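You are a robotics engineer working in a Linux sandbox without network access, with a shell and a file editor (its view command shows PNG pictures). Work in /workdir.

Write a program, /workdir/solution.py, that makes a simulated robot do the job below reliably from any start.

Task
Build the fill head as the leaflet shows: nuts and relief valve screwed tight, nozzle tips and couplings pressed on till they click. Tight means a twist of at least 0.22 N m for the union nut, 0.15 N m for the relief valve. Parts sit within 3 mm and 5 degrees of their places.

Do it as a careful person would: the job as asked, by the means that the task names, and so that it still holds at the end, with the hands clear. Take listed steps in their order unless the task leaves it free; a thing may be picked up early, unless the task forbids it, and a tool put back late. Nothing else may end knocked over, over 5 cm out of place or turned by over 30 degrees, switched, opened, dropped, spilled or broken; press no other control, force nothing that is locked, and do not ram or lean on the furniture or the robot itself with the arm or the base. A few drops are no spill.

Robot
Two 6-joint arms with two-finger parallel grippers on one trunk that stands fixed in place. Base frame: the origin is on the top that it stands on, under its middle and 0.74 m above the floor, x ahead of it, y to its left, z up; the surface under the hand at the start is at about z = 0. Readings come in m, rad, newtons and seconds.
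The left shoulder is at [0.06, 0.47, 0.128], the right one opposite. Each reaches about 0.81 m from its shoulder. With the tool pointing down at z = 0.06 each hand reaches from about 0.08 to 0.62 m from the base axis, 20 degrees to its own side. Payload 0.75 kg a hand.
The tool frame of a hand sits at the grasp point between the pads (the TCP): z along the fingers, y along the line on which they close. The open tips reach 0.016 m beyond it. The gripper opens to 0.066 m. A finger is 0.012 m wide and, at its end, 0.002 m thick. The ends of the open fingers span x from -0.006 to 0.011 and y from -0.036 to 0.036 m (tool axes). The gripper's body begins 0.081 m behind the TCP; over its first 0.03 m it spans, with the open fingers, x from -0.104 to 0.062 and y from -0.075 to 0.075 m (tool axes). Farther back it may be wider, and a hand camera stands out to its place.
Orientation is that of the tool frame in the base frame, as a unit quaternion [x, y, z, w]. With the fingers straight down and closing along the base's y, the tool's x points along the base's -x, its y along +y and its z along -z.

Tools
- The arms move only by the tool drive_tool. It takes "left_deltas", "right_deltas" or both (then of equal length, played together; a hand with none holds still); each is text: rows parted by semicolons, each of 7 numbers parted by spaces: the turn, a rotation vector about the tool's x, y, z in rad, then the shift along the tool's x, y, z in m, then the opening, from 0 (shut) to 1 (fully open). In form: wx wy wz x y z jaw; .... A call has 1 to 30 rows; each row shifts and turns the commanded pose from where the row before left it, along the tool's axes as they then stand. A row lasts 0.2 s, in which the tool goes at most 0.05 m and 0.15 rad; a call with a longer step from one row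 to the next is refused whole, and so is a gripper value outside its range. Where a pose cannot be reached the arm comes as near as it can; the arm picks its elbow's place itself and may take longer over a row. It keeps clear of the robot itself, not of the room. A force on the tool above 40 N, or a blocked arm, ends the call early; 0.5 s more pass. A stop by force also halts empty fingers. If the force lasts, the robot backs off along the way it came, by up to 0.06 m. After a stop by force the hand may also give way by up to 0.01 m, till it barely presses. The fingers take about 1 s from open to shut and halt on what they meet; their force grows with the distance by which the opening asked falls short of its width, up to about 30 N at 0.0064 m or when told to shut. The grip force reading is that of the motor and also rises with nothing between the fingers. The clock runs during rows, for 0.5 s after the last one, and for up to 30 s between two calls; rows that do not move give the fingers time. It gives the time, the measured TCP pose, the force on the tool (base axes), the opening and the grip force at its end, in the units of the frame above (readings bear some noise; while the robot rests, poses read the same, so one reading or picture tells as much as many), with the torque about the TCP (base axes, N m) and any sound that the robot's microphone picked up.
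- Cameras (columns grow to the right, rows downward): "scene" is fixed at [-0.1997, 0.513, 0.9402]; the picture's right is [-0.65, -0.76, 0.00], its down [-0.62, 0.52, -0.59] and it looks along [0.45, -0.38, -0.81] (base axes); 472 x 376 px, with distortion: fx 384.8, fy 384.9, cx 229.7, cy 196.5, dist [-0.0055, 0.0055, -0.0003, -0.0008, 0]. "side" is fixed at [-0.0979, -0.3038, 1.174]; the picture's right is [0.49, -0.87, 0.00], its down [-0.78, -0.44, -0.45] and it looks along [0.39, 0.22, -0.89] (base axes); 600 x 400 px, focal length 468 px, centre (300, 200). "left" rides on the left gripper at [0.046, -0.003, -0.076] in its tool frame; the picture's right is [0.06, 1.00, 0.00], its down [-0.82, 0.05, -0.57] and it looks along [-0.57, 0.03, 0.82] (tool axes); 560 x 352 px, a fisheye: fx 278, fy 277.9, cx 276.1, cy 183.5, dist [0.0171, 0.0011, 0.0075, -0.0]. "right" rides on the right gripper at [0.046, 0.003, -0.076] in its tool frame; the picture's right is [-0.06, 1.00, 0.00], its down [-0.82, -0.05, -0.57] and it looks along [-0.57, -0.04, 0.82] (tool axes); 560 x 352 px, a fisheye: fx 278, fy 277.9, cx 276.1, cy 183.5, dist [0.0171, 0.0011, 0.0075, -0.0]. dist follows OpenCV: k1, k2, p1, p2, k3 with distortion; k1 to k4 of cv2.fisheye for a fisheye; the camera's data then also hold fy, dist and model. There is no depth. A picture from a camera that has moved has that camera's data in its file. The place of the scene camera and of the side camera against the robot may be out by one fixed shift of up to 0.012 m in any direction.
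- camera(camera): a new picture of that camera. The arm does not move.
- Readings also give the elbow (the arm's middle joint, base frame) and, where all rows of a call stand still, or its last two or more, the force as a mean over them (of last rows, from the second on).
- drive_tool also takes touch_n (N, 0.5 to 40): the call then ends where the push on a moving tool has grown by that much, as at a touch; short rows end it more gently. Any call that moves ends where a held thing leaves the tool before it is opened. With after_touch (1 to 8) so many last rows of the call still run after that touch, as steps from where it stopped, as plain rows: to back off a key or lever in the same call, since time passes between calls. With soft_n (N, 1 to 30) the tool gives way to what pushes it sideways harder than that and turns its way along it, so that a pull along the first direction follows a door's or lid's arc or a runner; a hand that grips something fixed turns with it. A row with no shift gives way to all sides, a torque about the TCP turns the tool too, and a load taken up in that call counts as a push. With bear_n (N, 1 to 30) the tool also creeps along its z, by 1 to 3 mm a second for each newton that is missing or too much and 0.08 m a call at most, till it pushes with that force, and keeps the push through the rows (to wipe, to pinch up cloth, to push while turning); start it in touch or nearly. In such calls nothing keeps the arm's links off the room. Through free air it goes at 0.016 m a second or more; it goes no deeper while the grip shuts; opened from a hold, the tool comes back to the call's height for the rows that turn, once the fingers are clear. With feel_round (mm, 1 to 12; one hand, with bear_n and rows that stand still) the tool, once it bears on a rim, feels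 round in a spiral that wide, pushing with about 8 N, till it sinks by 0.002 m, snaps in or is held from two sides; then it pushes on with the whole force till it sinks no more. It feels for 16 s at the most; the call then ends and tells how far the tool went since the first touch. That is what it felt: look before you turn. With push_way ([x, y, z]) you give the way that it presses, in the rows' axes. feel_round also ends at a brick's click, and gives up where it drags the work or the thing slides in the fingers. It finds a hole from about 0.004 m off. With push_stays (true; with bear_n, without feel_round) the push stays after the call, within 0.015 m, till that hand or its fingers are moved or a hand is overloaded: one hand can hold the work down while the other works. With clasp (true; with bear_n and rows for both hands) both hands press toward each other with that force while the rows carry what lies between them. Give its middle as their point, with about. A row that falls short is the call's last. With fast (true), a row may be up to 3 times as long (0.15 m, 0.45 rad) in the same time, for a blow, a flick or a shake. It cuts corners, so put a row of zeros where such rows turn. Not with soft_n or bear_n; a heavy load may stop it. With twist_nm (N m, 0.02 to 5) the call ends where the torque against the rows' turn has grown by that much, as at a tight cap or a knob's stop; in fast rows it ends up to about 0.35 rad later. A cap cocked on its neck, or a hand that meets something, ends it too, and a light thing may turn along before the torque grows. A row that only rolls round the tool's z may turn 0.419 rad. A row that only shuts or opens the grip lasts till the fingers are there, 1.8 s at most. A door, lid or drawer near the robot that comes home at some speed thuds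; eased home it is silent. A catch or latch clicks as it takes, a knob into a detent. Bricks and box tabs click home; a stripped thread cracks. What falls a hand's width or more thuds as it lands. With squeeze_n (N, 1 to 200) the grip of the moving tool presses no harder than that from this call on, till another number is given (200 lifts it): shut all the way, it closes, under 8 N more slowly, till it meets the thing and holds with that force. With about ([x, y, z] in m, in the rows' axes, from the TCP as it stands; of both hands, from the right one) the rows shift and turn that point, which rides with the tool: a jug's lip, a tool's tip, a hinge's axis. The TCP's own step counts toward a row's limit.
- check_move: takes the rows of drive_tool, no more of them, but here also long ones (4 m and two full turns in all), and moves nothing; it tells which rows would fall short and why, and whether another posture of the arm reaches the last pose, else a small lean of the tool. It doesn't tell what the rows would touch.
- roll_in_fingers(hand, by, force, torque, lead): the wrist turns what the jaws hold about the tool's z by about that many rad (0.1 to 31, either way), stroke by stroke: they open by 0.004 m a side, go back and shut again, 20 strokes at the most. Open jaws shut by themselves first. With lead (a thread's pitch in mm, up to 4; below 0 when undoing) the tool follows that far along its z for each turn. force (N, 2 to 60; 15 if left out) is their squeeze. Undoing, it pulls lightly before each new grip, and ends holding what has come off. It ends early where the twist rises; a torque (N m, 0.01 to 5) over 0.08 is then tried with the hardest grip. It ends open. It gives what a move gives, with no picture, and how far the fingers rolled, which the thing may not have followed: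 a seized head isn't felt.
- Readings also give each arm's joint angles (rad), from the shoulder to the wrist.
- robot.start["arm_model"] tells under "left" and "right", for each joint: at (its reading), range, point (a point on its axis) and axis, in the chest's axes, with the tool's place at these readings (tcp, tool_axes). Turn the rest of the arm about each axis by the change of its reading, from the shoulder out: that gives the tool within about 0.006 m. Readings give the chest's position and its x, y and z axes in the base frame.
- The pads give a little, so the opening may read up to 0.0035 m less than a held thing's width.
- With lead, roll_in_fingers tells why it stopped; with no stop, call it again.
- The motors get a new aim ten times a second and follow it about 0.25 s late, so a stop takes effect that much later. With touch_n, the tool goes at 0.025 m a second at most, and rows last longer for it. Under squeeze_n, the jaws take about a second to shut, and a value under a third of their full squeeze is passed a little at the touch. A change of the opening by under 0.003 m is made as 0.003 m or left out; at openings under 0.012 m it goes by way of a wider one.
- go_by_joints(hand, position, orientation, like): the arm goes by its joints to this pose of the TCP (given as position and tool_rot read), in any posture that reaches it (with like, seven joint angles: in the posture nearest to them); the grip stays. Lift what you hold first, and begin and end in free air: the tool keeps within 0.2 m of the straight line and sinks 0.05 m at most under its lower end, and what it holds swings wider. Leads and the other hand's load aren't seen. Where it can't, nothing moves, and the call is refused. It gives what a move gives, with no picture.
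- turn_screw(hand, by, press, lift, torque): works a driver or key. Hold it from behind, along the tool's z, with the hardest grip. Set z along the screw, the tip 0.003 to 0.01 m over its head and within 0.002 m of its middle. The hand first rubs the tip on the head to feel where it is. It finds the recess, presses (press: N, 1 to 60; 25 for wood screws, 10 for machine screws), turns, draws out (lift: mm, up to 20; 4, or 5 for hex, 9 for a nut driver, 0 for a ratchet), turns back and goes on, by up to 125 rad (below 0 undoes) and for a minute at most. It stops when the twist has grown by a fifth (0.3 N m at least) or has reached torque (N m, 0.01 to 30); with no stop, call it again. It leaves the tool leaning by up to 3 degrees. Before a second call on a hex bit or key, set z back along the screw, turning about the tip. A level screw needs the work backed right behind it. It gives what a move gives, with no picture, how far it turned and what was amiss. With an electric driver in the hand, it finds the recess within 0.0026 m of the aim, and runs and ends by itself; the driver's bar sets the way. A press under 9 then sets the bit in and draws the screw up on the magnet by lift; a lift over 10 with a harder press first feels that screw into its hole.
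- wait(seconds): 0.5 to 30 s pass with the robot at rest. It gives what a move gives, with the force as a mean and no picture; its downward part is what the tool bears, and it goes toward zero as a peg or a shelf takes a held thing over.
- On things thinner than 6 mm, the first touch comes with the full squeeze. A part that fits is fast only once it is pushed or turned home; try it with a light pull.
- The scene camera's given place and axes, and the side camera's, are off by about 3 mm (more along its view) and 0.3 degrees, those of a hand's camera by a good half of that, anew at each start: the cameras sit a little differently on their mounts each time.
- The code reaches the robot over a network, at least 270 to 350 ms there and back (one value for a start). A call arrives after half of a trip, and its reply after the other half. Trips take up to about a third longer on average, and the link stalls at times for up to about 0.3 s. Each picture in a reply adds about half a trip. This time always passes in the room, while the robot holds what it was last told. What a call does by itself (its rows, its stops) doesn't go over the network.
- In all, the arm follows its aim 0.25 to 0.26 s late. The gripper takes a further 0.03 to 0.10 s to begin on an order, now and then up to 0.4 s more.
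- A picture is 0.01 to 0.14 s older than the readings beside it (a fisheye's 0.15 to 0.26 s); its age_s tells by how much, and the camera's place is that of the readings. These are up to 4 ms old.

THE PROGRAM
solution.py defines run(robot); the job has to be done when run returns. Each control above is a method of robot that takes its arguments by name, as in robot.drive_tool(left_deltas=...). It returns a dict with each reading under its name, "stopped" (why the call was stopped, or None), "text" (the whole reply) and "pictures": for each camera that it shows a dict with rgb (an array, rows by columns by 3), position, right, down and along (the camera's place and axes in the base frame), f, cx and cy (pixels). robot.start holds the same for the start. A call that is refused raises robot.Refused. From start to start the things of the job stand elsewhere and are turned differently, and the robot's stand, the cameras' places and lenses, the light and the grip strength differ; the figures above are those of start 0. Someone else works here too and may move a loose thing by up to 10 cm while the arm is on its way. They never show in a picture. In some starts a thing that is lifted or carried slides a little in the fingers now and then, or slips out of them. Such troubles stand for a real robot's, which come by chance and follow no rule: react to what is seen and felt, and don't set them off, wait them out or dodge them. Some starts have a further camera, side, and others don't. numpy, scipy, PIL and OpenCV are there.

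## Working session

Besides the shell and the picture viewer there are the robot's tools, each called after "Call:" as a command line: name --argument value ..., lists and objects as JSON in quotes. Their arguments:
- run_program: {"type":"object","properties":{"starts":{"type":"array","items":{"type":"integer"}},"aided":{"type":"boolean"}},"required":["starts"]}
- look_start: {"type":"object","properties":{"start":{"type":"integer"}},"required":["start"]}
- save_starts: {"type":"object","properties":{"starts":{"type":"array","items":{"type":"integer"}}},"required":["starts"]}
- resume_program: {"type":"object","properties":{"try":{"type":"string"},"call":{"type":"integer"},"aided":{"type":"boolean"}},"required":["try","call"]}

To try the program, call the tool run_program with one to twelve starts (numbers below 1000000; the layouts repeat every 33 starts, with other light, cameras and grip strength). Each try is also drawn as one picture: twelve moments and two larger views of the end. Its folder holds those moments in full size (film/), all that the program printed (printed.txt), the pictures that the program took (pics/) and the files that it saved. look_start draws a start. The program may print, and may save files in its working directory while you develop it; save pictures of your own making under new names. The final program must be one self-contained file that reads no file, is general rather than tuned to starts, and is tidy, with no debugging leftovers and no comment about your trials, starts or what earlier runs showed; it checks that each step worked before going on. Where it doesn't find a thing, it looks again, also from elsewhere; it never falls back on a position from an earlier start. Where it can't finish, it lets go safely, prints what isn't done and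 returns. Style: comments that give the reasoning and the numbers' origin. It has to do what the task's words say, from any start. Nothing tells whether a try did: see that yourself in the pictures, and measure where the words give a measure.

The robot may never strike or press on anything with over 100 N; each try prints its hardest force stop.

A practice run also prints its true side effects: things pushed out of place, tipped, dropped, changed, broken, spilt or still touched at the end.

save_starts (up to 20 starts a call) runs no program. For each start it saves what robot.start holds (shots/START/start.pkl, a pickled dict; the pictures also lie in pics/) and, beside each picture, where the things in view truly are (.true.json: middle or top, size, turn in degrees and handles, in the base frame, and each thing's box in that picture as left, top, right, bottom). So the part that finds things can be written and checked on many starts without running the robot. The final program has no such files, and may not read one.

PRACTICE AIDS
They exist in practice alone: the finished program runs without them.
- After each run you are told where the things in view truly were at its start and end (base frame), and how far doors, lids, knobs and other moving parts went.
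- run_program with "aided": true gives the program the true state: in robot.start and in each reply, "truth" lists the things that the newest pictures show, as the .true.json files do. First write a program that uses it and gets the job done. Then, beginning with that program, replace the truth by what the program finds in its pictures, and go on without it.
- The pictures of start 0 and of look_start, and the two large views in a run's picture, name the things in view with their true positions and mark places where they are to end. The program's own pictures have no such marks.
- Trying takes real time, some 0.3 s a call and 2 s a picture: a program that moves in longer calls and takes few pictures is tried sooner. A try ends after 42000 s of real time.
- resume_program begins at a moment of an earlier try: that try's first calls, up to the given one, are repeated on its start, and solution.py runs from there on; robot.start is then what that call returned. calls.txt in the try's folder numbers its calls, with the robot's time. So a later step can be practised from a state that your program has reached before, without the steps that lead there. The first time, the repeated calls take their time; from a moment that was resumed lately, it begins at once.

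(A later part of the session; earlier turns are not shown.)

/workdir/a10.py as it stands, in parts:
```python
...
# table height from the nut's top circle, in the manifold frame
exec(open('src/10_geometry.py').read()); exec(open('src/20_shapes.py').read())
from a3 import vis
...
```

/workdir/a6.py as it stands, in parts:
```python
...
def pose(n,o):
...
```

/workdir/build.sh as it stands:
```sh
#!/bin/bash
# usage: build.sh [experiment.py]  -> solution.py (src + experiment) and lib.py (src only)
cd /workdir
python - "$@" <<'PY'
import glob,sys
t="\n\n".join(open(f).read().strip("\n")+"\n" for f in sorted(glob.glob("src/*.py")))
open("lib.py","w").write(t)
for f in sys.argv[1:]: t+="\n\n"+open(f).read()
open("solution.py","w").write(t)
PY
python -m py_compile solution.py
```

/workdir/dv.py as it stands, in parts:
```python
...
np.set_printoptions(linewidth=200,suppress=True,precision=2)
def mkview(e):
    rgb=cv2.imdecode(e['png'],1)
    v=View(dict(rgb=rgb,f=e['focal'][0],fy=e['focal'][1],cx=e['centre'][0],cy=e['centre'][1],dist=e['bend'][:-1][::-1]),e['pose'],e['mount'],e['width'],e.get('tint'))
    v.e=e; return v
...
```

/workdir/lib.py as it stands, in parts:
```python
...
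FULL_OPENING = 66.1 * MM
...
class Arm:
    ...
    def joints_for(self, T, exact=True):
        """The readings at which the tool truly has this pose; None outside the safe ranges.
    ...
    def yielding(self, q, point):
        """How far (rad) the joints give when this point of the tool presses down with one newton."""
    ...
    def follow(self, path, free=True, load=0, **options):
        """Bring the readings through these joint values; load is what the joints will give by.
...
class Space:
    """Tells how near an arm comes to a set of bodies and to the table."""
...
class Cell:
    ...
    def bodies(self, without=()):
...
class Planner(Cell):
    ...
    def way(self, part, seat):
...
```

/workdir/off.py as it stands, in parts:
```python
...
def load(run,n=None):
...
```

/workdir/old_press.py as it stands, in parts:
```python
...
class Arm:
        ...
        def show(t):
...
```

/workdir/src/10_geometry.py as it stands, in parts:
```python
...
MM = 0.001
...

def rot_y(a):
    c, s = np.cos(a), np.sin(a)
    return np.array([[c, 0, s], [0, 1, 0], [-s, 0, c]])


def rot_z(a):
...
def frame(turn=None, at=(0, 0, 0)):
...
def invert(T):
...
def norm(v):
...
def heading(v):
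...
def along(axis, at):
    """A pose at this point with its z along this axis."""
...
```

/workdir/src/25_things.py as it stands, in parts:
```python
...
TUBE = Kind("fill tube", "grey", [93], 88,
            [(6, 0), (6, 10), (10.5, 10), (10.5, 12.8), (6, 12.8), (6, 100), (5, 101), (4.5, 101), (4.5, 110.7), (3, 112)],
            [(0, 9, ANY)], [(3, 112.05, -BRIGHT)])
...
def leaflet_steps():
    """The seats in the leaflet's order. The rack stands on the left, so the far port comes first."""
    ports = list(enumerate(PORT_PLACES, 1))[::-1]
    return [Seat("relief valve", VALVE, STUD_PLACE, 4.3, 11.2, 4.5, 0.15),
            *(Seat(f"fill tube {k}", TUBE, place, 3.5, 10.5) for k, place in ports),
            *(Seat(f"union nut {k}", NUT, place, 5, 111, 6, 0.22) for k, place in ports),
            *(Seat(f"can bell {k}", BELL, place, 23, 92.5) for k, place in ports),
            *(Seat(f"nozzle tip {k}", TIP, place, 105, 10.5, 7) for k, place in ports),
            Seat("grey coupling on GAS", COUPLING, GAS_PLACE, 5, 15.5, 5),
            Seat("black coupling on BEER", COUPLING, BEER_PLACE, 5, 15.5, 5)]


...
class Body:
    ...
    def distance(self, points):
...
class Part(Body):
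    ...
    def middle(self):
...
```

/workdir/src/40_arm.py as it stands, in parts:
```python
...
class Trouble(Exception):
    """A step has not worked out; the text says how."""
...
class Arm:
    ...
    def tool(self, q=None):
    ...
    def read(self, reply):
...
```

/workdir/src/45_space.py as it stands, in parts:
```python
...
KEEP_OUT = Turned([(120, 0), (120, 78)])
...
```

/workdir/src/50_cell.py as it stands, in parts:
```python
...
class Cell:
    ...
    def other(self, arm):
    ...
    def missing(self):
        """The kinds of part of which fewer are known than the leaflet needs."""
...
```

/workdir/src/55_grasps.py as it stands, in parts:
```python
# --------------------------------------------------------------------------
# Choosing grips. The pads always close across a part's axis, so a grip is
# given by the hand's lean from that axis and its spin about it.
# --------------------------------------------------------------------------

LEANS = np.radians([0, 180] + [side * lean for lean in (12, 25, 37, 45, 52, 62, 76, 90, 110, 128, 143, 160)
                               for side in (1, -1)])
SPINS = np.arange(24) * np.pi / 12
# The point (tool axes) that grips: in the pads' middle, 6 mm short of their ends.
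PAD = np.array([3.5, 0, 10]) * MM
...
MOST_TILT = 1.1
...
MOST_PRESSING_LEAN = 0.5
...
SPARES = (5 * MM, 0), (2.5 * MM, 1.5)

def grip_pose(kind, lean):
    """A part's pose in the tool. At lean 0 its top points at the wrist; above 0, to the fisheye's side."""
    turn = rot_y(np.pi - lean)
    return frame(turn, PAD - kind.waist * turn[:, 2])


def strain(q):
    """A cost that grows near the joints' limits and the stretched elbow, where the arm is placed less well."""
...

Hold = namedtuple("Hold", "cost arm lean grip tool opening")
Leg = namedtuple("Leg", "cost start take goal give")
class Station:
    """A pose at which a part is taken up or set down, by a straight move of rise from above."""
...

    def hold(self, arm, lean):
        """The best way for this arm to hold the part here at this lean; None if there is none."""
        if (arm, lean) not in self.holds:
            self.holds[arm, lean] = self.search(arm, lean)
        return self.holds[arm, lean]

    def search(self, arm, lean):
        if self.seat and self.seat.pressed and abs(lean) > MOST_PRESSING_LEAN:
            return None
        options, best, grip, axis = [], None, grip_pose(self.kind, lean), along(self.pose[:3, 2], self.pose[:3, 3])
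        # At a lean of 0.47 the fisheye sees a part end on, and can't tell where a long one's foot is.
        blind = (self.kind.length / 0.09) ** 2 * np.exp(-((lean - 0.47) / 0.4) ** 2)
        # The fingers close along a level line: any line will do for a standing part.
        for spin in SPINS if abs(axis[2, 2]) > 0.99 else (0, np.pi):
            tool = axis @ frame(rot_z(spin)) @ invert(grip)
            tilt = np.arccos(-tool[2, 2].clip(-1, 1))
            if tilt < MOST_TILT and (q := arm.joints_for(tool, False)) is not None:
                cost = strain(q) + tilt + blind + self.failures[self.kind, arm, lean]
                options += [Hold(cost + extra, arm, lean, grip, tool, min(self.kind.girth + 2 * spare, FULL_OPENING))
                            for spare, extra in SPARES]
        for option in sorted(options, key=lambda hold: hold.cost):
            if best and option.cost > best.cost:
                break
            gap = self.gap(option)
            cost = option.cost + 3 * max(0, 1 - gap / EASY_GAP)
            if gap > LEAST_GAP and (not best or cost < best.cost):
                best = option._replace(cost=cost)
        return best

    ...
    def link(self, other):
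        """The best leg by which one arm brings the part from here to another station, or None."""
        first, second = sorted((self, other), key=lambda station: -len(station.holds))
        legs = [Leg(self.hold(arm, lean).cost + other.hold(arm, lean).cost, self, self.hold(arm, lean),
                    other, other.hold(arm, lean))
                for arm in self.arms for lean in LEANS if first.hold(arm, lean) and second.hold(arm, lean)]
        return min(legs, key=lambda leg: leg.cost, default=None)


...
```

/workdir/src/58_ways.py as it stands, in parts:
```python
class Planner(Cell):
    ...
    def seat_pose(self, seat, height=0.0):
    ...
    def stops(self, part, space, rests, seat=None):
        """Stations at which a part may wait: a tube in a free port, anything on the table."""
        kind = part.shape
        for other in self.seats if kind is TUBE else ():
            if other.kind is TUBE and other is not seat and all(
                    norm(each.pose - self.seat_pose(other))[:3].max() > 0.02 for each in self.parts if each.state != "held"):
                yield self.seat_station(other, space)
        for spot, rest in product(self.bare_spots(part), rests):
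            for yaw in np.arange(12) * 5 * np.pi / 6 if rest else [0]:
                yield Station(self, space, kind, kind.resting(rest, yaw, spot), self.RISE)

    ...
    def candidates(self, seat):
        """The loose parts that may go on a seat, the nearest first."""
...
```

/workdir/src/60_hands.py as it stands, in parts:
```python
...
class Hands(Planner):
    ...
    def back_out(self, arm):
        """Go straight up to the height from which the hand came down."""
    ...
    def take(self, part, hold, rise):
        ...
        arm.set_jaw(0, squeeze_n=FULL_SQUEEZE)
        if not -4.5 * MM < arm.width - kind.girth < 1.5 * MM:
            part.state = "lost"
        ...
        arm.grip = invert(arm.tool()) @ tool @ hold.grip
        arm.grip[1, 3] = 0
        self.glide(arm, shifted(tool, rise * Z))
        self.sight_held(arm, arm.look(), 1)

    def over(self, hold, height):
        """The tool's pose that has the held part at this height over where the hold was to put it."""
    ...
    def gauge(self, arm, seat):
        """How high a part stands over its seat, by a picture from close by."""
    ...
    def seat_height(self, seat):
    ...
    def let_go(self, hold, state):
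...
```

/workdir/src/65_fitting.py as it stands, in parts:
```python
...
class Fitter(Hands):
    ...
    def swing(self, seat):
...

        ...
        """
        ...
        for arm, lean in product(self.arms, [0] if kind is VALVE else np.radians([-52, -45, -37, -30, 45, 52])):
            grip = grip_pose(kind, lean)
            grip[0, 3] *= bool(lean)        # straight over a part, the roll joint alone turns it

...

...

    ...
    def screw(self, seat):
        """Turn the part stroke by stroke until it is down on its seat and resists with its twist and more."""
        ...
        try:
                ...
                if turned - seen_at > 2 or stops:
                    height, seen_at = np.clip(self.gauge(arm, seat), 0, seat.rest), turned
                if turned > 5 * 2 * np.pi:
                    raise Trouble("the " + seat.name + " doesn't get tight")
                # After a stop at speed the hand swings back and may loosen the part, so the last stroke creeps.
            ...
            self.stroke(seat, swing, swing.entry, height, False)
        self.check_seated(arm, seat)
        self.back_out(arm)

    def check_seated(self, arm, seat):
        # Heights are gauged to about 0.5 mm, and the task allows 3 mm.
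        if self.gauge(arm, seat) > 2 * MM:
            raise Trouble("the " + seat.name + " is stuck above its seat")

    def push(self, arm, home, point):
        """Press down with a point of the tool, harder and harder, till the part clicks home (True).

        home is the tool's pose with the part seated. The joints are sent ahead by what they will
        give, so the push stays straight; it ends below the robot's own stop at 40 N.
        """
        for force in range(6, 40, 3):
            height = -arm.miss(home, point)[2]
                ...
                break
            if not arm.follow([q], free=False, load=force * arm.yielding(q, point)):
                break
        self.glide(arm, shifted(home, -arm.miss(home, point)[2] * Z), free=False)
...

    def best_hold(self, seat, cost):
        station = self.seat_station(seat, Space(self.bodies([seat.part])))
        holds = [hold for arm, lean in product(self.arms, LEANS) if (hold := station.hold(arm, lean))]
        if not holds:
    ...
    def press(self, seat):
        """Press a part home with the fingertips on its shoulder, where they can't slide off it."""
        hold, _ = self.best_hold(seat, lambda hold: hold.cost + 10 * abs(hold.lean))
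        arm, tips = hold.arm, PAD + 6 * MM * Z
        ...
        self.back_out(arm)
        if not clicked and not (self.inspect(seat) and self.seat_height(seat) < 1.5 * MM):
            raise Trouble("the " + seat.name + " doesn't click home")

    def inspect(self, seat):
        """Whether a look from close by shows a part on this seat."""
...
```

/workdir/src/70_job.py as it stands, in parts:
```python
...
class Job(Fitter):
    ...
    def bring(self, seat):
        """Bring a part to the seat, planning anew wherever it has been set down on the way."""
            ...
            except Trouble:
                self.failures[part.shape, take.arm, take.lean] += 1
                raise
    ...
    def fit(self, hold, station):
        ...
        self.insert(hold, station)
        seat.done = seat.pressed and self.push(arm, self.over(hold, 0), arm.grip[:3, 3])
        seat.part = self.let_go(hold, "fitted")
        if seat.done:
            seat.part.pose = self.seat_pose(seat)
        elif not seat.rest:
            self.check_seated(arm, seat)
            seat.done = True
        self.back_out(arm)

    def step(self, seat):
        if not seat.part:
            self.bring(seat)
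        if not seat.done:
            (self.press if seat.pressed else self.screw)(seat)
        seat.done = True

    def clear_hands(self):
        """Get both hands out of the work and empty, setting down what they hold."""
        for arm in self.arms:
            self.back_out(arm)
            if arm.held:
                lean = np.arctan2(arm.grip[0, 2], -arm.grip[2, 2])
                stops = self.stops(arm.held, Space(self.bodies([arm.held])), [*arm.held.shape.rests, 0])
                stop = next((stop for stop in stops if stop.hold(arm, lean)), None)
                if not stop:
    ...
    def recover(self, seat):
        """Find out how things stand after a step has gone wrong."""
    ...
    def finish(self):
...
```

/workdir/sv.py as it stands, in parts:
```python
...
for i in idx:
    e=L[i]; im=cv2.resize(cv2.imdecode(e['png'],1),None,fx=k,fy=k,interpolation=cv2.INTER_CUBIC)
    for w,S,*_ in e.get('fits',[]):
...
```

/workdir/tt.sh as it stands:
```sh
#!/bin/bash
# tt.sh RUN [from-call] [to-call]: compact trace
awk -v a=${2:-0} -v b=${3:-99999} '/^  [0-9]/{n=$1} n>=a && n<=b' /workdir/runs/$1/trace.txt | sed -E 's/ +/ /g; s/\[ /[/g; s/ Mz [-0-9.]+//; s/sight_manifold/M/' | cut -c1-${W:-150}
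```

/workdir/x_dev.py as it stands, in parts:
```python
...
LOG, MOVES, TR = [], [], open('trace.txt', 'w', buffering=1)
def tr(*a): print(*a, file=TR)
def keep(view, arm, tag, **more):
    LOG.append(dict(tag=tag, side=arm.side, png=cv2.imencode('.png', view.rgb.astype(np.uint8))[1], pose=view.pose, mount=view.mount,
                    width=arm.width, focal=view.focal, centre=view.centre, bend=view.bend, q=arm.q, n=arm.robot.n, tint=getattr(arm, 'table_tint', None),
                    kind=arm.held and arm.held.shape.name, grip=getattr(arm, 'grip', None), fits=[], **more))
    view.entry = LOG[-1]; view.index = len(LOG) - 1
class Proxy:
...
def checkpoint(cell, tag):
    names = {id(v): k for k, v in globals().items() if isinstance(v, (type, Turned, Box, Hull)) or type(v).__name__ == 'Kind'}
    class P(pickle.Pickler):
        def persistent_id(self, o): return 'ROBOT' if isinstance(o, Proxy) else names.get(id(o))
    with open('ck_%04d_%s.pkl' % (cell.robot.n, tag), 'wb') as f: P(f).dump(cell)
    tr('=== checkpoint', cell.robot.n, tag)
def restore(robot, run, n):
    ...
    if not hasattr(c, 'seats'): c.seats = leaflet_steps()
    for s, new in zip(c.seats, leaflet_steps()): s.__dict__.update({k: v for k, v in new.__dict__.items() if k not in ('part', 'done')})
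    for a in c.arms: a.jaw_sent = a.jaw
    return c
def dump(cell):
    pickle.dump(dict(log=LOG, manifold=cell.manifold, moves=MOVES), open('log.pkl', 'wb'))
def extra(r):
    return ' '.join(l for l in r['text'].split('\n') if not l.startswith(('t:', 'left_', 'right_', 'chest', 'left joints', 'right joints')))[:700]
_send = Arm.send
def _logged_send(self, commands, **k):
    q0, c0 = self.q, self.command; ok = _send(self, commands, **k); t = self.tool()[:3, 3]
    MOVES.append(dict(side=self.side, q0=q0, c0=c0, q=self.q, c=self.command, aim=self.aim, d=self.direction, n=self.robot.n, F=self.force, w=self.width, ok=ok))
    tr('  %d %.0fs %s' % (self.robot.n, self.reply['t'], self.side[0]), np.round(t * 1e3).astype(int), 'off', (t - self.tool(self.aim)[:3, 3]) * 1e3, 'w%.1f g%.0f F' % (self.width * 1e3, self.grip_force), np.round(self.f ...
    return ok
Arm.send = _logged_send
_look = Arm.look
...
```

```bash
cd /workdir; ls runs/034_start0 runs/034_start0/pics | head -30; du -sh runs/011_start0/pics; ls runs/011_start0/pics | wc -l; grep -n camera runs/034_start0/calls.txt | tail -3; python -c "
import pickle;L=pickle.load(open('runs/034_start0/log.pkl','rb'))['log'];print([(e['n'],e['side']) for e in L])"
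```

```text
runs/034_start0:
calls.txt
ck_0823_tipheld.pkl
ck_0841_tip.pkl
film
film.png
log.pkl
pics
printed.txt
solution.py
trace.txt

runs/034_start0/pics:
1001_right.json
1001_right.png
1003_right.json
1003_right.png
1005_right.json
1005_right.png
1007_right.json
1007_right.png
1010_right.json
1010_right.png
1012_left.json
1012_left.png
1014_left.json
1014_left.png
1016_left.json
1016_left.png
1018_left.json
13M	runs/011_start0/pics
108
1147:1147 2572.3 s camera
1149:1149 2577.5 s camera
1151:1151 2582.3 s camera
[(775, 'right'), (780, 'right'), (782, 'right'), (788, 'right'), (790, 'right'), (795, 'right'), (797, 'right'), (803, 'right'), (805, 'right'), (811, 'right'), (814, 'right'), (819, 'right'), (838, 'right'), (840, 'right'), (843, 'right'), (852, 'left'), (854, 'left'), (856, 'left'), (858, 'left'), (860, 'left'), (862, 'left'), (864, 'left'), (866, 'left'), (868, 'left'), (870, 'left'), (872, 'left'), (874, 'left'), (876, 'left'), (878, 'left'), (880, 'left'), (882, 'left'), (884, 'left'), (886, 'left'), (889, 'right'), (891, 'right'), (893, 'right'), (895, 'right'), (897, 'right'), (899, 'right'), (901, 'right'), (903, 'right'), (905, 'right'), (907, 'right'), (909, 'right'), (911, 'right'), (913, 'right'), (915, 'right'), (917, 'right'), (919, 'right'), (921, 'right'), (923, 'right'), (926, 'right'), (928, 'left'), (930, 'left'), (932, 'left'), (934, 'left'), (936, 'left'), (938, 'left'), (940, 'left'), (942, 'left'), (944, 'left'), (946, 'left'), (948, 'left'), (950, 'left'), (952, 'left'), (954, 'left'), (956, 'left'), (958, 'left'), (960, 'left'), (962, 'left'), (965, 'right'), (967, 'right'), (969, 'right'), (971, 'right'), (973, 'right'), (975, 'right'), (977, 'right'), (979, 'right'), (981, 'right'), (983, 'right'), (985, 'right'), (987, 'right'),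 (989, 'right'), (991, 'right'), (993, 'right'), (995, 'right'), (997, 'right'), (999, 'right'), (1002, 'right'), (1004, 'left'), (1006, 'left'), (1008, 'left'), (1010, 'left'), (1012, 'left'), (1014, 'left'), (1016, 'left'), (1018, 'left'), (1020, 'left'), (1022, 'left'), (1024, 'left'), (1026, 'left'), (1028, 'left'), (1030, 'left'), (1032, 'left'), (1034, 'left'), (1036, 'left'), (1038, 'left'), (1041, 'right'), (1043, 'right'), (1045, 'right'), (1047, 'right'), (1049, 'right'), (1051, 'right'), (1053, 'right'), (1055, 'right'), (1057, 'right'), (1059, 'right'), (1061, 'right'), (1063, 'right'), (1065, 'right'), (1067, 'right'), (1069, 'right'), (1071, 'right'), (1073, 'right'), (1075, 'right'), (1078, 'right'), (1080, 'left'), (1082, 'left'), (1084, 'left'), (1086, 'left'), (1088, 'left'), (1090, 'left'), (1092, 'left'), (1094, 'left'), (1096, 'left'), (1098, 'left'), (1100, 'left'), (1102, 'left'), (1104, 'left'), (1106, 'left'), (1108, 'left'), (1110, 'left'), (1112, 'left'), (1114, 'left'), (1117, 'right'), (1119, 'right'), (1121, 'right'), (1123, 'right'), (1125, 'right'), (1127, 'right'), (1129, 'right'), (1131, 'right'), (1133, 'right'), (1135, 'right'), (1137, 'right'), (1139, 'right'), (1141, 'right'), (1143, 'right'), (1145, 'right'), (1147, 'right'), (1149, 'right'), (1151, 'right')]
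```

```bash
cd /workdir; python - <<'E'
def sub(f,a,b,n=1):
    t=open(f).read(); assert t.count(a)>=1,(f,a); open(f,'w').write(t.replace(a,b) if n==0 else t.replace(a,b,n))
sub('src/58_ways.py','''            if other.kind is TUBE and other is not seat and all(
                    norm(each.pose - self.seat_pose(other))[:3].max() > 0.02 for each in self.parts if each.state != "held"):
''','''            inside = self.seat_pose(other, 30 * MM)[None, :3, 3]
            taken = any(each.distance(inside)[0] < 0 for each in self.parts if each.state != "held")
            if other.kind is TUBE and other is not seat and not taken:
''')
sub('src/70_job.py','''        seat.done = seat.pressed and self.push(arm, self.over(hold, 0), arm.grip[:3, 3])
        seat.part = self.let_go(hold, "fitted")
        if seat.done:
            seat.part.pose = self.seat_pose(seat)
        elif not seat.rest:
            self.check_seated(arm, seat)
            seat.done = True
        self.back_out(arm)

    def step(self, seat):
        if not seat.part:
            self.bring(seat)
        if not seat.done:
            (self.press if seat.pressed else self.screw)(seat)
        seat.done = True
''','''        seat.done = seat.pressed and self.push(arm, self.over(hold, 0), arm.grip[:3, 3])
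        seat.part = self.let_go(hold, "fitted")
        if seat.pressed:
            seat.part.pose = self.seat_pose(seat, seat.rest * (not seat.done))
        else:
            self.gauge(arm, seat)
        self.back_out(arm)

    def step(self, seat):
        if not seat.part:
            self.bring(seat)
        if seat.twist:
            self.screw(seat)
        elif seat.pressed and not seat.done:
            self.press(seat)
        # Heights are gauged to about 0.5 mm, and the task allows 3 mm.
        if self.seat_height(seat) > 2 * MM:
            raise Trouble("the " + seat.name + " is stuck above its seat")
        seat.part.pose, seat.done = self.seat_pose(seat), True
''')
sub('src/65_fitting.py','''        self.check_seated(arm, seat)
        self.back_out(arm)

    def check_seated(self, arm, seat):
        # Heights are gauged to about 0.5 mm, and the task allows 3 mm.
        if self.gauge(arm, seat) > 2 * MM:
            raise Trouble("the " + seat.name + " is stuck above its seat")
''','''        self.gauge(arm, seat)
        self.back_out(arm)
''')
sub('src/65_fitting.py','''        if not clicked and not (self.inspect(seat) and self.seat_height(seat) < 1.5 * MM):
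            raise Trouble("the " + seat.name + " doesn't click home")
''','''        if clicked:
            seat.part.pose = self.seat_pose(seat)
        elif not self.inspect(seat):
            raise Trouble("the " + seat.name + " has come off")
''')
sub('x_dev.py',"png=cv2.imencode('.png', view.rgb.astype(np.uint8))[1]","file=os.path.abspath('views/%04d.png' % len(LOG))")
sub('x_dev.py',"    view.entry = LOG[-1]","    os.makedirs('views', exist_ok=True); cv2.imwrite(LOG[-1]['file'], view.rgb.astype(np.uint8))\n    view.entry = LOG[-1]")
sub('x_dev.py',"F=self.force, ","")
sub('x_dev.py',"self.grip_force), np.round(self.force).astype(int)","self.reply[self.side + '_grip_force']), np.round(self.reply.get(self.side + '_mean force', self.reply[self.side + '_force'])).astype(int)")
sub('x_dev.py',"    for a in c.arms: a.jaw_sent = a.jaw\n","""    for a in c.arms:
        a.jaw_sent = a.jaw
        for k, v in dict(above=None, opening=FULL_OPENING, clicked=False, grip=None).items(): a.__dict__.setdefault(k, v)
    for k, v in dict(failures=Counter(), rng=np.random.default_rng(0)).items(): c.__dict__.setdefault(k, v)
    for p in c.parts: p.state = p.state.replace('racked', 'loose')
    for s in c.seats: s.done = s.done or bool(s.part and 'ck' not in c.__dict__)
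""")
sub('x_dev.py',"if k not in ('part', 'done')})","if k not in ('part', 'done', 'begun') or k not in s.__dict__})")
sub('x_dev.py',"    names = {id(v)","    cell.ck = 1\n    names = {id(v)")
sub('x_dev.py',"cell.robot.n, tag), 'wb')","cell.robot.n, tag.replace(' ', '_')), 'wb')")
sub('x_dev.py',"ok = _send(self, commands, **k); t = self.tool()[:3, 3]\n","ok = None\n    try: ok = _send(self, commands, **k)\n    finally: _log_move(self, q0, c0, ok)\n    return ok\ndef _log_move(self, q0, c0, ok):\n    t = self.tool()[:3, 3]\n")
sub('x_dev.py',"extra(self.reply))\n    return ok\n","extra(self.reply))\n")
sub('dv.py',"rgb=cv2.imdecode(e['png'],1)","rgb=pic(e)")
sub('dv.py',"def mkview","def pic(e): return cv2.imdecode(e['png'],1) if 'png' in e else cv2.imread(e['file'])\ndef mkview")
sub('sv.py',"cv2.imdecode(e['png'],1)","pic(e)")
E
cat >> x_dev.py <<'E'

def lean_of(h): return round(np.degrees(h.lean))
def wrap_method(cls, name, before=None, after=None):
    f = getattr(cls, name)
    def g(self, *a, **k):
        if before: before(self, *a, **k)
        r = f(self, *a, **k)
        if after: after(self, r, *a, **k)
        return r
    setattr(cls, name, g)
def stamp(c): return '%d %.0fs' % (c.robot.n, max(a.reply['t'] for a in c.arms))
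def show_stock(c, r, views):
    tr('STOCK', stamp(c), 'views %d..%d' % (views[0].index, views[-1].index), 'missing', [k.name for k in c.missing()], 'rack', len(c.rack), 'leaflet', len(c.leaflet))
    for p in c.parts:
        if p.state != 'fitted': tr('   part', p.shape.name, np.round(p.middle() * 1e3), 'tilt %.0f shade %.2f' % (np.degrees(np.arccos(p.pose[2, 2].clip(-1, 1))), p.shade))
def show_way(c, way, part, seat):
    tr('WAY', seat.name, np.round(part.middle() * 1e3), 'NONE' if not way else ' > '.join('%s%d(%.1f+%.1f)' % (l.take.arm.side[0], lean_of(l.take), l.take.cost, l.give.cost) for l in way))
def show_swing(c, s, seat): tr('SWING', s.arm.side, 'lean %.0f' % np.degrees(np.arctan2(s.grip[0, 2], -s.grip[2, 2])), np.degrees([s.first, s.last, s.entry]))
def step_done(c, r, seat):
    tr('DONE', seat.name, stamp(c)); checkpoint(c, seat.name); dump(c)
wrap_method(Job, 'take_stock', after=show_stock)
wrap_method(Job, 'way', after=show_way)
wrap_method(Job, 'swing', after=show_swing)
wrap_method(Job, 'step', after=step_done)
wrap_method(Job, 'get_ready', after=lambda c, r: (checkpoint(c, 'survey'), dump(c)))
wrap_method(Job, 'recover', before=lambda c, seat: checkpoint(c, 'trouble'))
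wrap_method(Job, 'push', after=lambda c, r, *a: tr('PUSH clicked', r))
wrap_method(Job, 'inspect', after=lambda c, r, *a: tr('INSPECT', r))
JOBS = []
wrap_method(Job, '__init__', after=lambda c, r, robot: JOBS.append(c))
_trouble = Trouble.__init__
def _logged_trouble(self, text):
    import sys; f = sys._getframe(1); names = []
    while f and len(names) < 9:
        if f.f_code.co_name not in ('g', '_logged_send', '_logged_gauge'): names.append(f.f_code.co_name)
        f = f.f_back
    _trouble(self, text); tr('TROUBLE', text, '<', ' '.join(names[:5]))
Trouble.__init__ = _logged_trouble
_run = run
def run(robot):
    try: _run(Proxy(robot))
    finally: dump(JOBS[0])
def resumed(robot, run, n, seats=None, recover=False):
    job = restore(Proxy(robot), run, n); everything = job.seats
    try:
        todo = [job.seats[i] for i in seats] if seats else [s for s in job.seats if not s.done]
        for seat in todo:
            for attempt in range(4):
                try:
                    if attempt or recover: job.recover(seat); recover = False
                    job.step(seat); break
                except Trouble as e: print(seat.name, e)
            else: break
        job.finish()
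    finally: dump(job)
E
cat > x_e.py <<'E'
def run(robot): resumed(robot, '011_start0', 108, [0, 17, 18])
E
cat > ev.sh <<'E'
#!/bin/bash
# ev.sh RUN [pattern]: events only
grep -E "^(${2:-TROUBLE|DONE|STOCK|WAY|SWING|PUSH|INSPECT|GAUGE})" /workdir/runs/$1/trace.txt | sed -E 's/ +/ /g; s/\[ /[/g' | cut -c1-${W:-150}
E
chmod +x ev.sh; ./build.sh x_dev.py x_e.py
```

```text
(no output)
```

Call:
resume_program --try "011_start0" --call 108

```text
start 0: the program ran to its end; ended at 1186 s after 391 calls; force stops 0; side effects: none; picture: runs/036_start0/film.png
truly, at the start (base frame, m): fill tube middle [0.319, 0.345, 0.066], turned -92.0 degrees; can bell middle [0.364, -0.358, 0.015], turned 137.0 degrees; fill tube middle [0.318, 0.3, 0.066], turned -92.0 degrees; can bell middle [0.578, -0.431, 0.015], turned -54.0 degrees; fill tube middle [0.316, 0.256, 0.066], turned -92.0 degrees; can bell middle [0.346, -0.628, 0.015], turned -25.0 degrees; fill tube middle [0.314, 0.211, 0.066], turned -92.0 degrees; can bell middle [0.146, -0.215, 0.015], turned 42.0 degrees; union nut middle [0.078, 0.276, 0.009], turned -59.0 degrees; nozzle tip middle [0.31, -0.492, 0.009], turned -25.0 degrees; union nut middle [0.428, 0.018, 0.009], turned -163.0 degrees; nozzle tip middle [0.421, -0.251, 0.009], turned -155.0 degrees; union nut middle [0.587, 0.28, 0.009], turned 36.0 degrees; nozzle tip middle [0.25, -0.299, 0.009], turned -113.0 degrees; union nut middle [0.459, 0.182, 0.009], turned -136.0 degrees; nozzle tip middle [0.476, -0.373, 0.009], turned -123.0 degrees
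truly, at the end (base frame, m): fill tube middle [0.319, 0.345, 0.066], turned -92.0 degrees; can bell middle [0.364, -0.358, 0.015], turned 137.0 degrees; fill tube middle [0.318, 0.3, 0.066], turned -92.0 degrees; can bell middle [0.578, -0.431, 0.015], turned -54.0 degrees; fill tube middle [0.316, 0.256, 0.066], turned -92.0 degrees; can bell middle [0.346, -0.628, 0.015], turned -25.0 degrees; fill tube middle [0.314, 0.211, 0.066], turned -92.0 degrees; can bell middle [0.146, -0.215, 0.015], turned 42.0 degrees; union nut middle [0.078, 0.276, 0.009], turned -59.0 degrees; nozzle tip middle [0.31, -0.492, 0.009], turned -25.0 degrees; union nut middle [0.428, 0.018, 0.009], turned -163.0 degrees; nozzle tip middle [0.421, -0.251, 0.009], turned -155.0 degrees; union nut middle [0.587, 0.28, 0.009], turned 36.0 degrees; nozzle tip middle [0.25, -0.299, 0.009], turned -113.0 degrees; union nut middle [0.459, 0.182, 0.009], turned -136.0 degrees; nozzle tip middle [0.476, -0.373, 0.009], turned -123.0 degrees
black coupling on BEER there is no coupling that a hand can bring
black coupling on BEER there is no coupling that a hand can bring
black coupling on BEER there is no coupling that a hand can bring
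black coupling on BEER there is no coupling that a hand can bring
```

```bash
cd /workdir; ./ev.sh 036_start0; grep -n "PUSH" -B16 runs/036_start0/trace.txt | sed -E 's/ +/ /g' | cut -c1-140 | head -60; grep "^   part" runs/036_start0/trace.txt | tail -17 | grep -v "fill\|bell"
```

```text
WAY relief valve [215. -3. 13.] l90(1.7+0.1) > l-62(1.2+1.7)
WAY relief valve [175. 2. 12.] l-52(1.7+1.4)
GAUGE relief valve [0.1 -0.1 3.7] ax [0.3 -0.3]
SWING right lean 0 [585. 261. 423.]
GAUGE relief valve [0.3 0.2 4.5] ax [-0.1 -0.2]
GAUGE relief valve [0.2 0.2 3.1] ax [0.1 -0.4]
GAUGE relief valve [1.4 0.4 2.4] ax [-1.5 -0.5]
GAUGE relief valve [0.4 0.5 0.5] ax [-0.3 -1.1]
GAUGE relief valve [0.5 0.5 0.1] ax [-0.4 -0.7]
GAUGE relief valve [0.4 0.6 0.3] ax [-0.2 -1. ]
GAUGE relief valve [-0.3 -0.4 -0.4] ax [0.5 0.7]
DONE relief valve 191 481s
WAY grey coupling on GAS [423. -168. 13.] r-90(0.1+0.2) > l37(4.3+2.2) > r0(0.5+1.5)
WAY grey coupling on GAS [161. 1. 13.] l37(4.7+1.9) > r0(0.5+1.5)
WAY grey coupling on GAS [100. 60. 24.] r0(0.5+1.5)
PUSH clicked False
PUSH clicked True
DONE grey coupling on GAS 277 660s
WAY black coupling on BEER [155. -375. 12.] NONE
TROUBLE there is no coupling that a hand can bring < bring step resumed run <module>
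STOCK 351 834s views 32..67 missing [] rack 1 leaflet 2
WAY black coupling on BEER [155. -376. 11.] NONE
TROUBLE there is no coupling that a hand can bring < bring step resumed run <module>
STOCK 425 1010s views 68..103 missing [] rack 1 leaflet 2
WAY black coupling on BEER [155. -376. 10.] NONE
TROUBLE there is no coupling that a hand can bring < bring step resumed run <module>
STOCK 499 1186s views 104..139 missing [] rack 1 leaflet 2
WAY black coupling on BEER [155. -376. 10.] NONE
TROUBLE there is no coupling that a hand can bring < bring step resumed run <module>
163- 243 611s r [ 282 -150 77] off [0. 0.3 2.8] w23.6 g30 F [ 1 -1 8] Mz -0.03 
164- 244 612s r [ 282 -150 76] off [-0.2 0.3 5.8] w23.6 g30 F [-1 -1 14] Mz -0.07 
165- 245 614s r [ 282 -150 76] off [-0.2 0.3 5.6] w23.6 g30 F [ 0 -2 14] Mz 0.00 
166- 246 615s r [ 282 -150 77] off [0.1 0.2 2. ] w23.6 g30 F [-1 -2 -8] Mz -0.05 
167- 247 616s r [ 282 -150 77] off [0.1 0.2 1.2] w23.6 g30 F [ 4 6 -2] Mz -0.05 
168- 248 618s r [ 282 -150 77] off [0. 0.2 0.9] w23.6 g30 F [ 2 4 -3] Mz -0.05 
169- 249 619s r [ 282 -150 77] off [0. 0.2 1. ] w23.6 g30 F [3 5 0] Mz -0.05 
170- 250 620s r [ 282 -150 77] off [0. 0.2 1. ] w23.6 g30 F [4 6 4] Mz 0.04 
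171- 251 621s r [ 282 -150 77] off [-0. 0.2 0.9] w23.6 g30 F [4 8 7] Mz 0.00 
172- 252 623s r [ 282 -150 77] off [-0.1 0.2 0.9] w23.6 g30 F [4 9 9] Mz 0.03 
173- 253 624s r [ 282 -150 76] off [-0.3 0.1 0.8] w23.6 g30 F [ 6 9 10] Mz 0.00 
174- 254 625s r [ 282 -150 76] off [-0.3 -0. 0.5] w23.6 g30 F [ 8 12 14] Mz 0.03 
175- 255 626s r [ 281 -150 75] off [-0.4 -0. 0.5] w23.6 g30 F [ 6 11 19] Mz 0.03 
176- 256 628s r [ 282 -150 75] off [-0.3 -0.1 0.3] w23.6 g29 F [ 5 10 21] Mz 0.00 
177- 257 629s r [ 282 -150 74] off [-0.4 -0.2 0.7] w23.6 g30 F [ 6 13 24] Mz 0.02 
178- 258 631s r [ 282 -150 76] off [-0.3 -0.1 2. ] w23.6 g30 F [ -2 -4 -10] Mz 0.05 
179:PUSH clicked False
--
182- 261 636s r [ 283 -150 136] off [ 0.2 -0.4 -0.3] w12.5 g0 F [ 0 0 -5] Mz -0.02 
183- v30 sight_manifold n60 sh0.95 q0.89 d [ 0.3 -0.1 0.2] ax [-0. -0. -0.]
184- 263 639s r [ 282 -150 120] off [ 0. -0.5 0.1] w12.5 g0 F [-1 1 4] Mz 0.02 
185- v31 sight_manifold n60 sh0.97 q0.88 d [-0.3 0.1 -0.2] ax [ 0. -0. -0.]
186- 265 641s r [ 282 -150 118] off [ 0.1 -1. -1.8] w12.5 g0 F [-2 -2 1] Mz -0.01 
187- 266 642s r [ 282 -149 121] off [-0.7 0.3 1.1] w12.5 g0 F [1 2 4] Mz 0.03 
188- 267 644s r [ 283 -149 119] off [ 0.6 0.7 -0.5] w12.5 g0 F [-1 -1 2] Mz 0.02 
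189- 268 646s r [ 283 -149 121] off [ 0.8 -0.1 0.9] w12.5 g0 F [-1 0 2] Mz 0.00 
190- 269 648s r [ 283 -149 121] off [0.3 0.3 1.3] w12.5 g0 F [1 2 4] Mz 0.01 
191- 270 649s r [ 283 -150 103] off [ 0.2 -0.6 0.9] w12.5 g0 F [1 1 8] Mz 0.00 
192- 271 650s r [ 283 -150 102] off [ 0.4 -0.9 0.6] w12.5 g0 F [ 0 2 12] Mz 0.03 
193- 272 652s r [ 283 -150 102] off [ 0.2 -1. 0.3] w12.5 g1 F [-1 0 16] Mz -0.03 
194- 273 653s r [ 282 -150 101] off [-0. -1.1 0.5] w12.5 g0 F [ 0 2 18] Mz 0.02 
195- 274 654s r [ 282 -151 98] off [-0.5 -1.8 -1.7] w12.5 g0 F [ 0 3 18] Mz 0.01 
196- 275 656s r [ 282 -151 97] off [-0.2 -1.3 -0.5] w12.5 g1 F [ 1 4 24] Mz -0.04 heard: snap
197- 276 657s r [ 282 -151 97] off [ 0. -1.4 0.1] w12.5 g0 F [-3 -3 3] Mz -0.01 
198:PUSH clicked True
   part union nut [ 77. 273.   9.] tilt 2 shade 1.68
   part coupling [ 155. -376.   10.] tilt 90 shade 0.62
   part nozzle tip [ 250. -301.   10.] tilt 90 shade 1.32
   part nozzle tip [ 310. -494.    9.] tilt 90 shade 1.33
   part nozzle tip [ 420. -253.   10.] tilt 90 shade 1.49
   part union nut [427.  17.  10.] tilt 1 shade 2.55
   part union nut [459. 179.  11.] tilt 2 shade 2.25
   part nozzle tip [ 475. -375.   10.] tilt 90 shade 1.43
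   part union nut [587. 277.  10.] tilt 2 shade 2.31
```

```bash
cd /workdir; python - <<'E'
def sub(f,a,b,n=1):
    t=open(f).read(); assert t.count(a)>=1,(f,a); open(f,'w').write(t.replace(a,b) if n==0 else t.replace(a,b,n))
f='src/55_grasps.py'
sub('src/10_geometry.py','def rot_y(a):','''def rot_x(a):
    c, s = np.cos(a), np.sin(a)
    return np.array([[1, 0, 0], [0, c, -s], [0, s, c]])


def rot_y(a):''')
sub(f,'''# Choosing grips. The pads always close across a part's axis, so a grip is
# given by the hand's lean from that axis and its spin about it.
''','''# Choosing grips. The parts are round, so a grip is given by its style and
# by the hand's spin about the part's axis.
''')
sub(f,'''LEANS = np.radians([0, 180] + [side * lean for lean in (12, 25, 37, 45, 52, 62, 76, 90, 110, 128, 143, 160)
                               for side in (1, -1)])
''','''# The pads close across the part's axis, from which the hand leans. A part that lies along a wall
# leaves no room for that; it is rolled a quarter turn in the hand, that is, taken by its ends.
Style = namedtuple("Style", "lean roll", defaults=[0])
LEANS = np.radians([0, 180] + [side * lean for lean in (12, 25, 37, 45, 52, 62, 76, 90, 106, 120, 135, 155) for side in (1, -1)])
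STYLES = [Style(lean) for lean in LEANS] + [Style(0, np.pi / 2), Style(0, -np.pi / 2)]
''')
sub(f,'''def grip_pose(kind, lean):''','''def grip_pose(kind, style):''')
sub(f,'''    turn = rot_y(np.pi - lean)
    return frame(turn, PAD - kind.waist * turn[:, 2])
''','''    turn = rot_x(style.roll) @ rot_y(np.pi - style.lean)
    return frame(turn, PAD - (kind.length / 2 if style.roll else kind.waist) * turn[:, 2])
''')
sub(f,'"cost arm lean grip tool opening"','"cost arm style grip tool width opening"')
t=open(f).read(); i=t.index('    def hold(self'); j=t.index('        for option in sorted')
open(f,'w').write(t[:i]+'''    def hold(self, arm, style):
        """The best way for this arm to hold the part here in this style; None if there is none."""
        if (arm, style) not in self.holds:
            self.holds[arm, style] = self.search(arm, style)
        return self.holds[arm, style]

    def search(self, arm, style):
        kind, standing = self.kind, abs(self.pose[2, 2]) > 0.99
        if style.roll and standing or self.seat and self.seat.pressed and abs(style.lean) > MOST_PRESSING_LEAN:
            return None
        options, best, grip, axis = [], None, grip_pose(kind, style), along(self.pose[:3, 2], self.pose[:3, 3])
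        width = kind.length if style.roll else kind.girth
        # At a lean of 0.47 the fisheye sees a part end on, and can't tell where a long one's foot is.
        doubt = 2 if style.roll else (kind.length / 0.09) ** 2 * np.exp(-((style.lean - 0.47) / 0.4) ** 2)
        # The fingers close along a level line, which fixes the spin of a lying part gripped across.
        for spin in SPINS if standing or style.roll else (0, np.pi):
            tool = axis @ frame(rot_z(spin)) @ invert(grip)
            tilt = np.arccos(-tool[2, 2].clip(-1, 1))
            if tilt < MOST_TILT and (q := arm.joints_for(tool, False)) is not None:
                cost = strain(q) + tilt + doubt + self.failures[kind, arm, style]
                options += [Hold(cost + extra, arm, style, grip, tool, width, width + 2 * spare)
                            for spare, extra in SPARES if width + 2 * spare < FULL_OPENING]
'''+t[j:])
sub(f,'''        legs = [Leg(self.hold(arm, lean).cost + other.hold(arm, lean).cost, self, self.hold(arm, lean),
                    other, other.hold(arm, lean))
                for arm in self.arms for lean in LEANS if first.hold(arm, lean) and second.hold(arm, lean)]
''','''        legs = [Leg(self.hold(*how).cost + other.hold(*how).cost, self, self.hold(*how), other, other.hold(*how))
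                for how in product(self.arms, STYLES) if first.hold(*how) and second.hold(*how)]
''')
f='src/60_hands.py'
sub(f,'arm.width - kind.girth < 1.5','arm.width - hold.width < 1.5')
sub(f,'arm.grip[1, 3] = 0\n','arm.grip[1, 3] = hold.grip[1, 3]\n')
f='src/65_fitting.py'
sub(f,'grip = grip_pose(kind, lean)','grip = grip_pose(kind, Style(lean))')
sub(f,'[hold for arm, lean in product(self.arms, LEANS) if (hold := station.hold(arm, lean))]','[hold for how in product(self.arms, STYLES) if (hold := station.hold(*how))]')
sub(f,'10 * abs(hold.lean)','10 * abs(hold.style.lean)')
sub(f,'''        for force in range(6, 40, 3):''','''        for force in range(6, 43, 3):''')
sub(f,'''            if not arm.follow([q], free=False, load=force * arm.yielding(q, point)):
''','''            give = arm.yielding(q, point)
            arm.aim, arm.direction = q, np.where(abs(give) > 3e-5, np.sign(give), arm.direction)
            if not arm.follow([q], free=False, load=force * give):
''')
sub(f,'so the push stays straight; it ends below the robot\'s own stop at 40 N.','so the push stays straight; it ends at the robot\'s own stop of 40 N.')
f='src/70_job.py'
sub(f,'take.arm, take.lean]','take.arm, take.style]')
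sub(f,'''                lean = np.arctan2(arm.grip[0, 2], -arm.grip[2, 2])
''','''                x, y, z = arm.grip[:3, 2]
                style = Style(0, np.copysign(np.pi / 2, y)) if abs(y) > 0.7 else Style(np.arctan2(x, -z))
''')
sub(f,'stop.hold(arm, lean)','stop.hold(arm, style)',0)
sub('src/25_things.py','GAS_PLACE, 5, 15.5, 5)','GAS_PLACE, 5, 15.5, 6)'); sub('src/25_things.py','BEER_PLACE, 5, 15.5, 5)','BEER_PLACE, 5, 15.5, 6)')
sub('x_dev.py','def lean_of(h): return round(np.degrees(h.lean))',"def lean_of(h): return 'E' if h.style.roll else round(np.degrees(h.style.lean))")
sub('x_dev.py',"'%s%d(%.1f+%.1f)'","'%s%s(%.1f+%.1f)'")
E
cat > off.py <<'E'
# offline: restore a checkpoint without a robot
from dv import *
import lib,glob
class Dummy: n=0
def load(run,n=None):
    class U(pickle.Unpickler):
        def persistent_load(self,k): return Dummy() if k=='ROBOT' else getattr(lib,k)
        def find_class(self,m,k): return getattr(lib,k) if m in('<run_path>','__main__') else super().find_class(m,k)
    f=sorted(glob.glob('runs/%s/ck_%s*'%(run,'' if n is None else '*'+n if isinstance(n,str) else '%04d'%n)))[-1 if n is None else 0]
    c=U(open(f,'rb')).load(); c.__class__=Job; c.__dict__.setdefault('failures',Counter()); return c
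def views(run): return pickle.load(open('runs/%s/log.pkl'%run,'rb'))['log']
def lean_of(h): return 'E' if h.style.roll else round(np.degrees(h.style.lean))
def sh(c,st):
    t=time.time(); o=[]
    for arm in c.arms:
        o.append(arm.side[0]+': '+' '.join('%s(%.1f,az%d)'%(lean_of(h),h.cost,np.degrees(heading(h.tool[:3,2]+1e-3*-h.tool[:3,0]))) for l in sorted(STYLES) if (h:=st.hold(arm,l))))
    print('   ',*o,'%.1fs'%(time.time()-t))
def ws(way): return 'NONE' if not way else ' > '.join('%s%s(%.1f+%.1f)%s'%(l.take.arm.side[0],lean_of(l.take),l.take.cost,l.give.cost,'' if l is way[-1] else '@'+(l.goal.seat.name[-1] if l.goal.seat else '%.2f,%.2f'%tuple(l.goal.pose[:2,3]))) for l in way)
def dry(c,show=lambda w:True):
    for seat in c.seats:
        if seat.done: continue
        t=time.time(); cand=c.candidates(seat)
        if not cand: print('  ',seat.name,'no candidate'); continue
        p,w=next(((p,w) for p in cand if (w:=c.way(p,seat))),(cand[0],None))
        if not w or show(w): print('  ',seat.name,np.round(p.middle()*1e3),ws(w),'%.1fs'%(time.time()-t))
        p.pose,p.state,seat.part=c.seat_pose(seat),'fitted',p
E
./build.sh x_dev.py x_e.py; python - <<'E'
from off import *
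c=load('036_start0',277); p=c.candidates(c.seats[18])[0]; print(np.degrees(heading(p.pose[:3,2])))
sh(c,Station(c,Space(c.bodies([p])),p.shape,p.pose,0.04)); t=time.time(); print(ws(c.way(p,c.seats[18])),time.time()-t)
E
```

```text
-27.51708302864571
    l:  r: E(4.4,az-117) 0.1s
rE(4.4+3.2)@0.16,0.02 > r37(4.9+1.8)@0.16,-0.32 > r0(0.5+1.5) 17.614421606063843
```

```bash
cd /workdir; echo "def run(robot): resumed(robot, '036_start0', 277, [18])" > x_e.py; ./build.sh x_dev.py x_e.py
```

```text
(no output)
```

Call:
resume_program --try "036_start0" --call 277

```text
start 0: the program ran to its end; ended at 797 s after 64 calls; force stops 0; side effects: none; picture: runs/037_start0/film.png
truly, at the start (base frame, m): fill tube middle [0.319, 0.345, 0.066], turned -92.0 degrees; can bell middle [0.364, -0.358, 0.015], turned 137.0 degrees; fill tube middle [0.318, 0.3, 0.066], turned -92.0 degrees; can bell middle [0.578, -0.431, 0.015], turned -54.0 degrees; fill tube middle [0.316, 0.256, 0.066], turned -92.0 degrees; can bell middle [0.346, -0.628, 0.015], turned -25.0 degrees; fill tube middle [0.314, 0.211, 0.066], turned -92.0 degrees; can bell middle [0.146, -0.215, 0.015], turned 42.0 degrees; union nut middle [0.078, 0.276, 0.009], turned -59.0 degrees; nozzle tip middle [0.31, -0.492, 0.009], turned -25.0 degrees; union nut middle [0.428, 0.018, 0.009], turned -163.0 degrees; nozzle tip middle [0.421, -0.251, 0.009], turned -155.0 degrees; union nut middle [0.587, 0.28, 0.009], turned 36.0 degrees; nozzle tip middle [0.25, -0.299, 0.009], turned -113.0 degrees; union nut middle [0.459, 0.182, 0.009], turned -136.0 degrees; nozzle tip middle [0.476, -0.373, 0.009], turned -123.0 degrees
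truly, at the end (base frame, m): fill tube middle [0.319, 0.345, 0.066], turned -92.0 degrees; can bell middle [0.364, -0.358, 0.015], turned 137.0 degrees; fill tube middle [0.318, 0.3, 0.066], turned -92.0 degrees; can bell middle [0.578, -0.431, 0.015], turned -54.0 degrees; fill tube middle [0.316, 0.256, 0.066], turned -92.0 degrees; can bell middle [0.346, -0.628, 0.015], turned -25.0 degrees; fill tube middle [0.314, 0.211, 0.066], turned -92.0 degrees; can bell middle [0.146, -0.215, 0.015], turned 42.0 degrees; union nut middle [0.078, 0.276, 0.009], turned -59.0 degrees; nozzle tip middle [0.31, -0.492, 0.009], turned -25.0 degrees; union nut middle [0.428, 0.018, 0.009], turned -163.0 degrees; nozzle tip middle [0.421, -0.251, 0.009], turned -155.0 degrees; union nut middle [0.587, 0.28, 0.009], turned 36.0 degrees; nozzle tip middle [0.25, -0.299, 0.009], turned -113.0 degrees; union nut middle [0.459, 0.182, 0.009], turned -136.0 degrees; nozzle tip middle [0.476, -0.373, 0.009], turned -123.0 degrees
```

```bash
cd /workdir; ./ev.sh 037_start0; ./tt.sh 037_start0 277 300
```

```text
WAY black coupling on BEER [155. -375. 12.] rE(4.4+3.2) > r37(4.9+1.8) > r0(0.5+1.5)
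WAY black coupling on BEER [156. 4. 13.] r37(3.6+1.9) > r0(0.5+1.5)
WAY black coupling on BEER [158. -61. 25.] r0(0.2+1.5)
PUSH clicked True
DONE black coupling on BEER 340 791s
 278 676s r [158 -368 60] off [-0.7 -0. 1.4] w58.1 g0 F [4 6 -3] 
 v0 M n0 sh0.00 q0.00 d [0. 0. 0.] ax [0. 0. 0.]
 v0 sight_loose n90 sh0.68 q0.49 d [0.4 -1.1 0. ] ax [0.4 0.8 -0.7]
 280 678s r [160 -368 22] off [0.5 0.8 -0.6] w58.1 g0 F [1 1 4] 
 281 680s r [160 -369 22] off [0.2 -0.7 -0.7] w58.1 g0 F [0 0 4] 
 282 681s r [160 -369 19] off [0.3 0.1 0.5] w58.1 g0 F [1 1 3] 
 283 683s r [160 -369 19] off [0.4 0.1 0.2] w48.3 g30 F [2 2 7] 
 284 686s r [160 -369 60] off [0.4 -0.1 1.3] w48.3 g30 F [-1 -1 -6] 
 v1 held n84 q0.52/0.47 pad [0.1 -1.1 -1. ] lean 0.0 
 286 690s r [160 1 59] off [-3.4 -0.2 -1.9] w48.3 g30 F [0 2 4] 
 v2 M n73 sh0.84 q0.74 d [0.9 0.5 -0.2] ax [-0.3 -0.1 -0. ]
 v2 held n72 q0.45/0.51 
 288 693s r [161 1 24] off [-2.2 -0.1 -0.7] w48.3 g30 F [0 1 3] 
 289 695s r [162 3 22] off [-1.2 2.7 5.3] w48.3 g30 F [0 2 14] 
 290 696s r [163 4 22] off [-1. 3. 5.4] w47.9 g29 F [0 2 13] 
 291 697s r [163 3 19] off [-0.8 2.6 2.3] w57.4 g0 F [0 5 10] 
 292 700s r [164 4 61] off [0.9 0.6 -0.4] w58.1 g0 F [0 0 -6] 
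 v3 M n83 sh0.80 q0.71 d [0.3 -0. 0.3] ax [-0.2 0. -0. ]
 v3 sight_loose n88 sh0.70 q0.54 d [-6.1 3.6 1.8] ax [4.9 0.2 0.3]
WAY black coupling on BEER [156. 4. 13.] r37(3.6+1.9) > r0(0.5+1.5)
 295 718s r [158 10 62] off [1.8 -0. -0.5] w35.0 g0 F [1 1 3] 
 v4 M n32 sh0.70 q0.60 d [-0.5 0.6 -0.5] ax [0. -0.1 -0. ]
 v4 sight_loose n58 sh0.84 q0.67 d [-0. -2.8 -0.9] ax [-0.2 -0.1 0.5]
 297 720s r [157 7 26] off [1. -0.5 0.2] w35.0 g0 F [1 3 4] 
 298 722s r [156 8 27] off [-0.2 0.7 0.7] w35.0 g0 F [-1 2 3] 
 299 723s r [156 8 23] off [0.4 0.3 0.9] w35.0 g0 F [1 2 3] 
 300 725s r [157 7 23] off [1. 0.1 0.7] w23.2 g30 F [1 2 4] 
```

```bash
cd /workdir; ls runs | tail -2; ./build.sh x_dev.py && echo built; rm -rf runs/0[12]*/pics runs/03*/pics
```

```text
036_start0
037_start0
built
```

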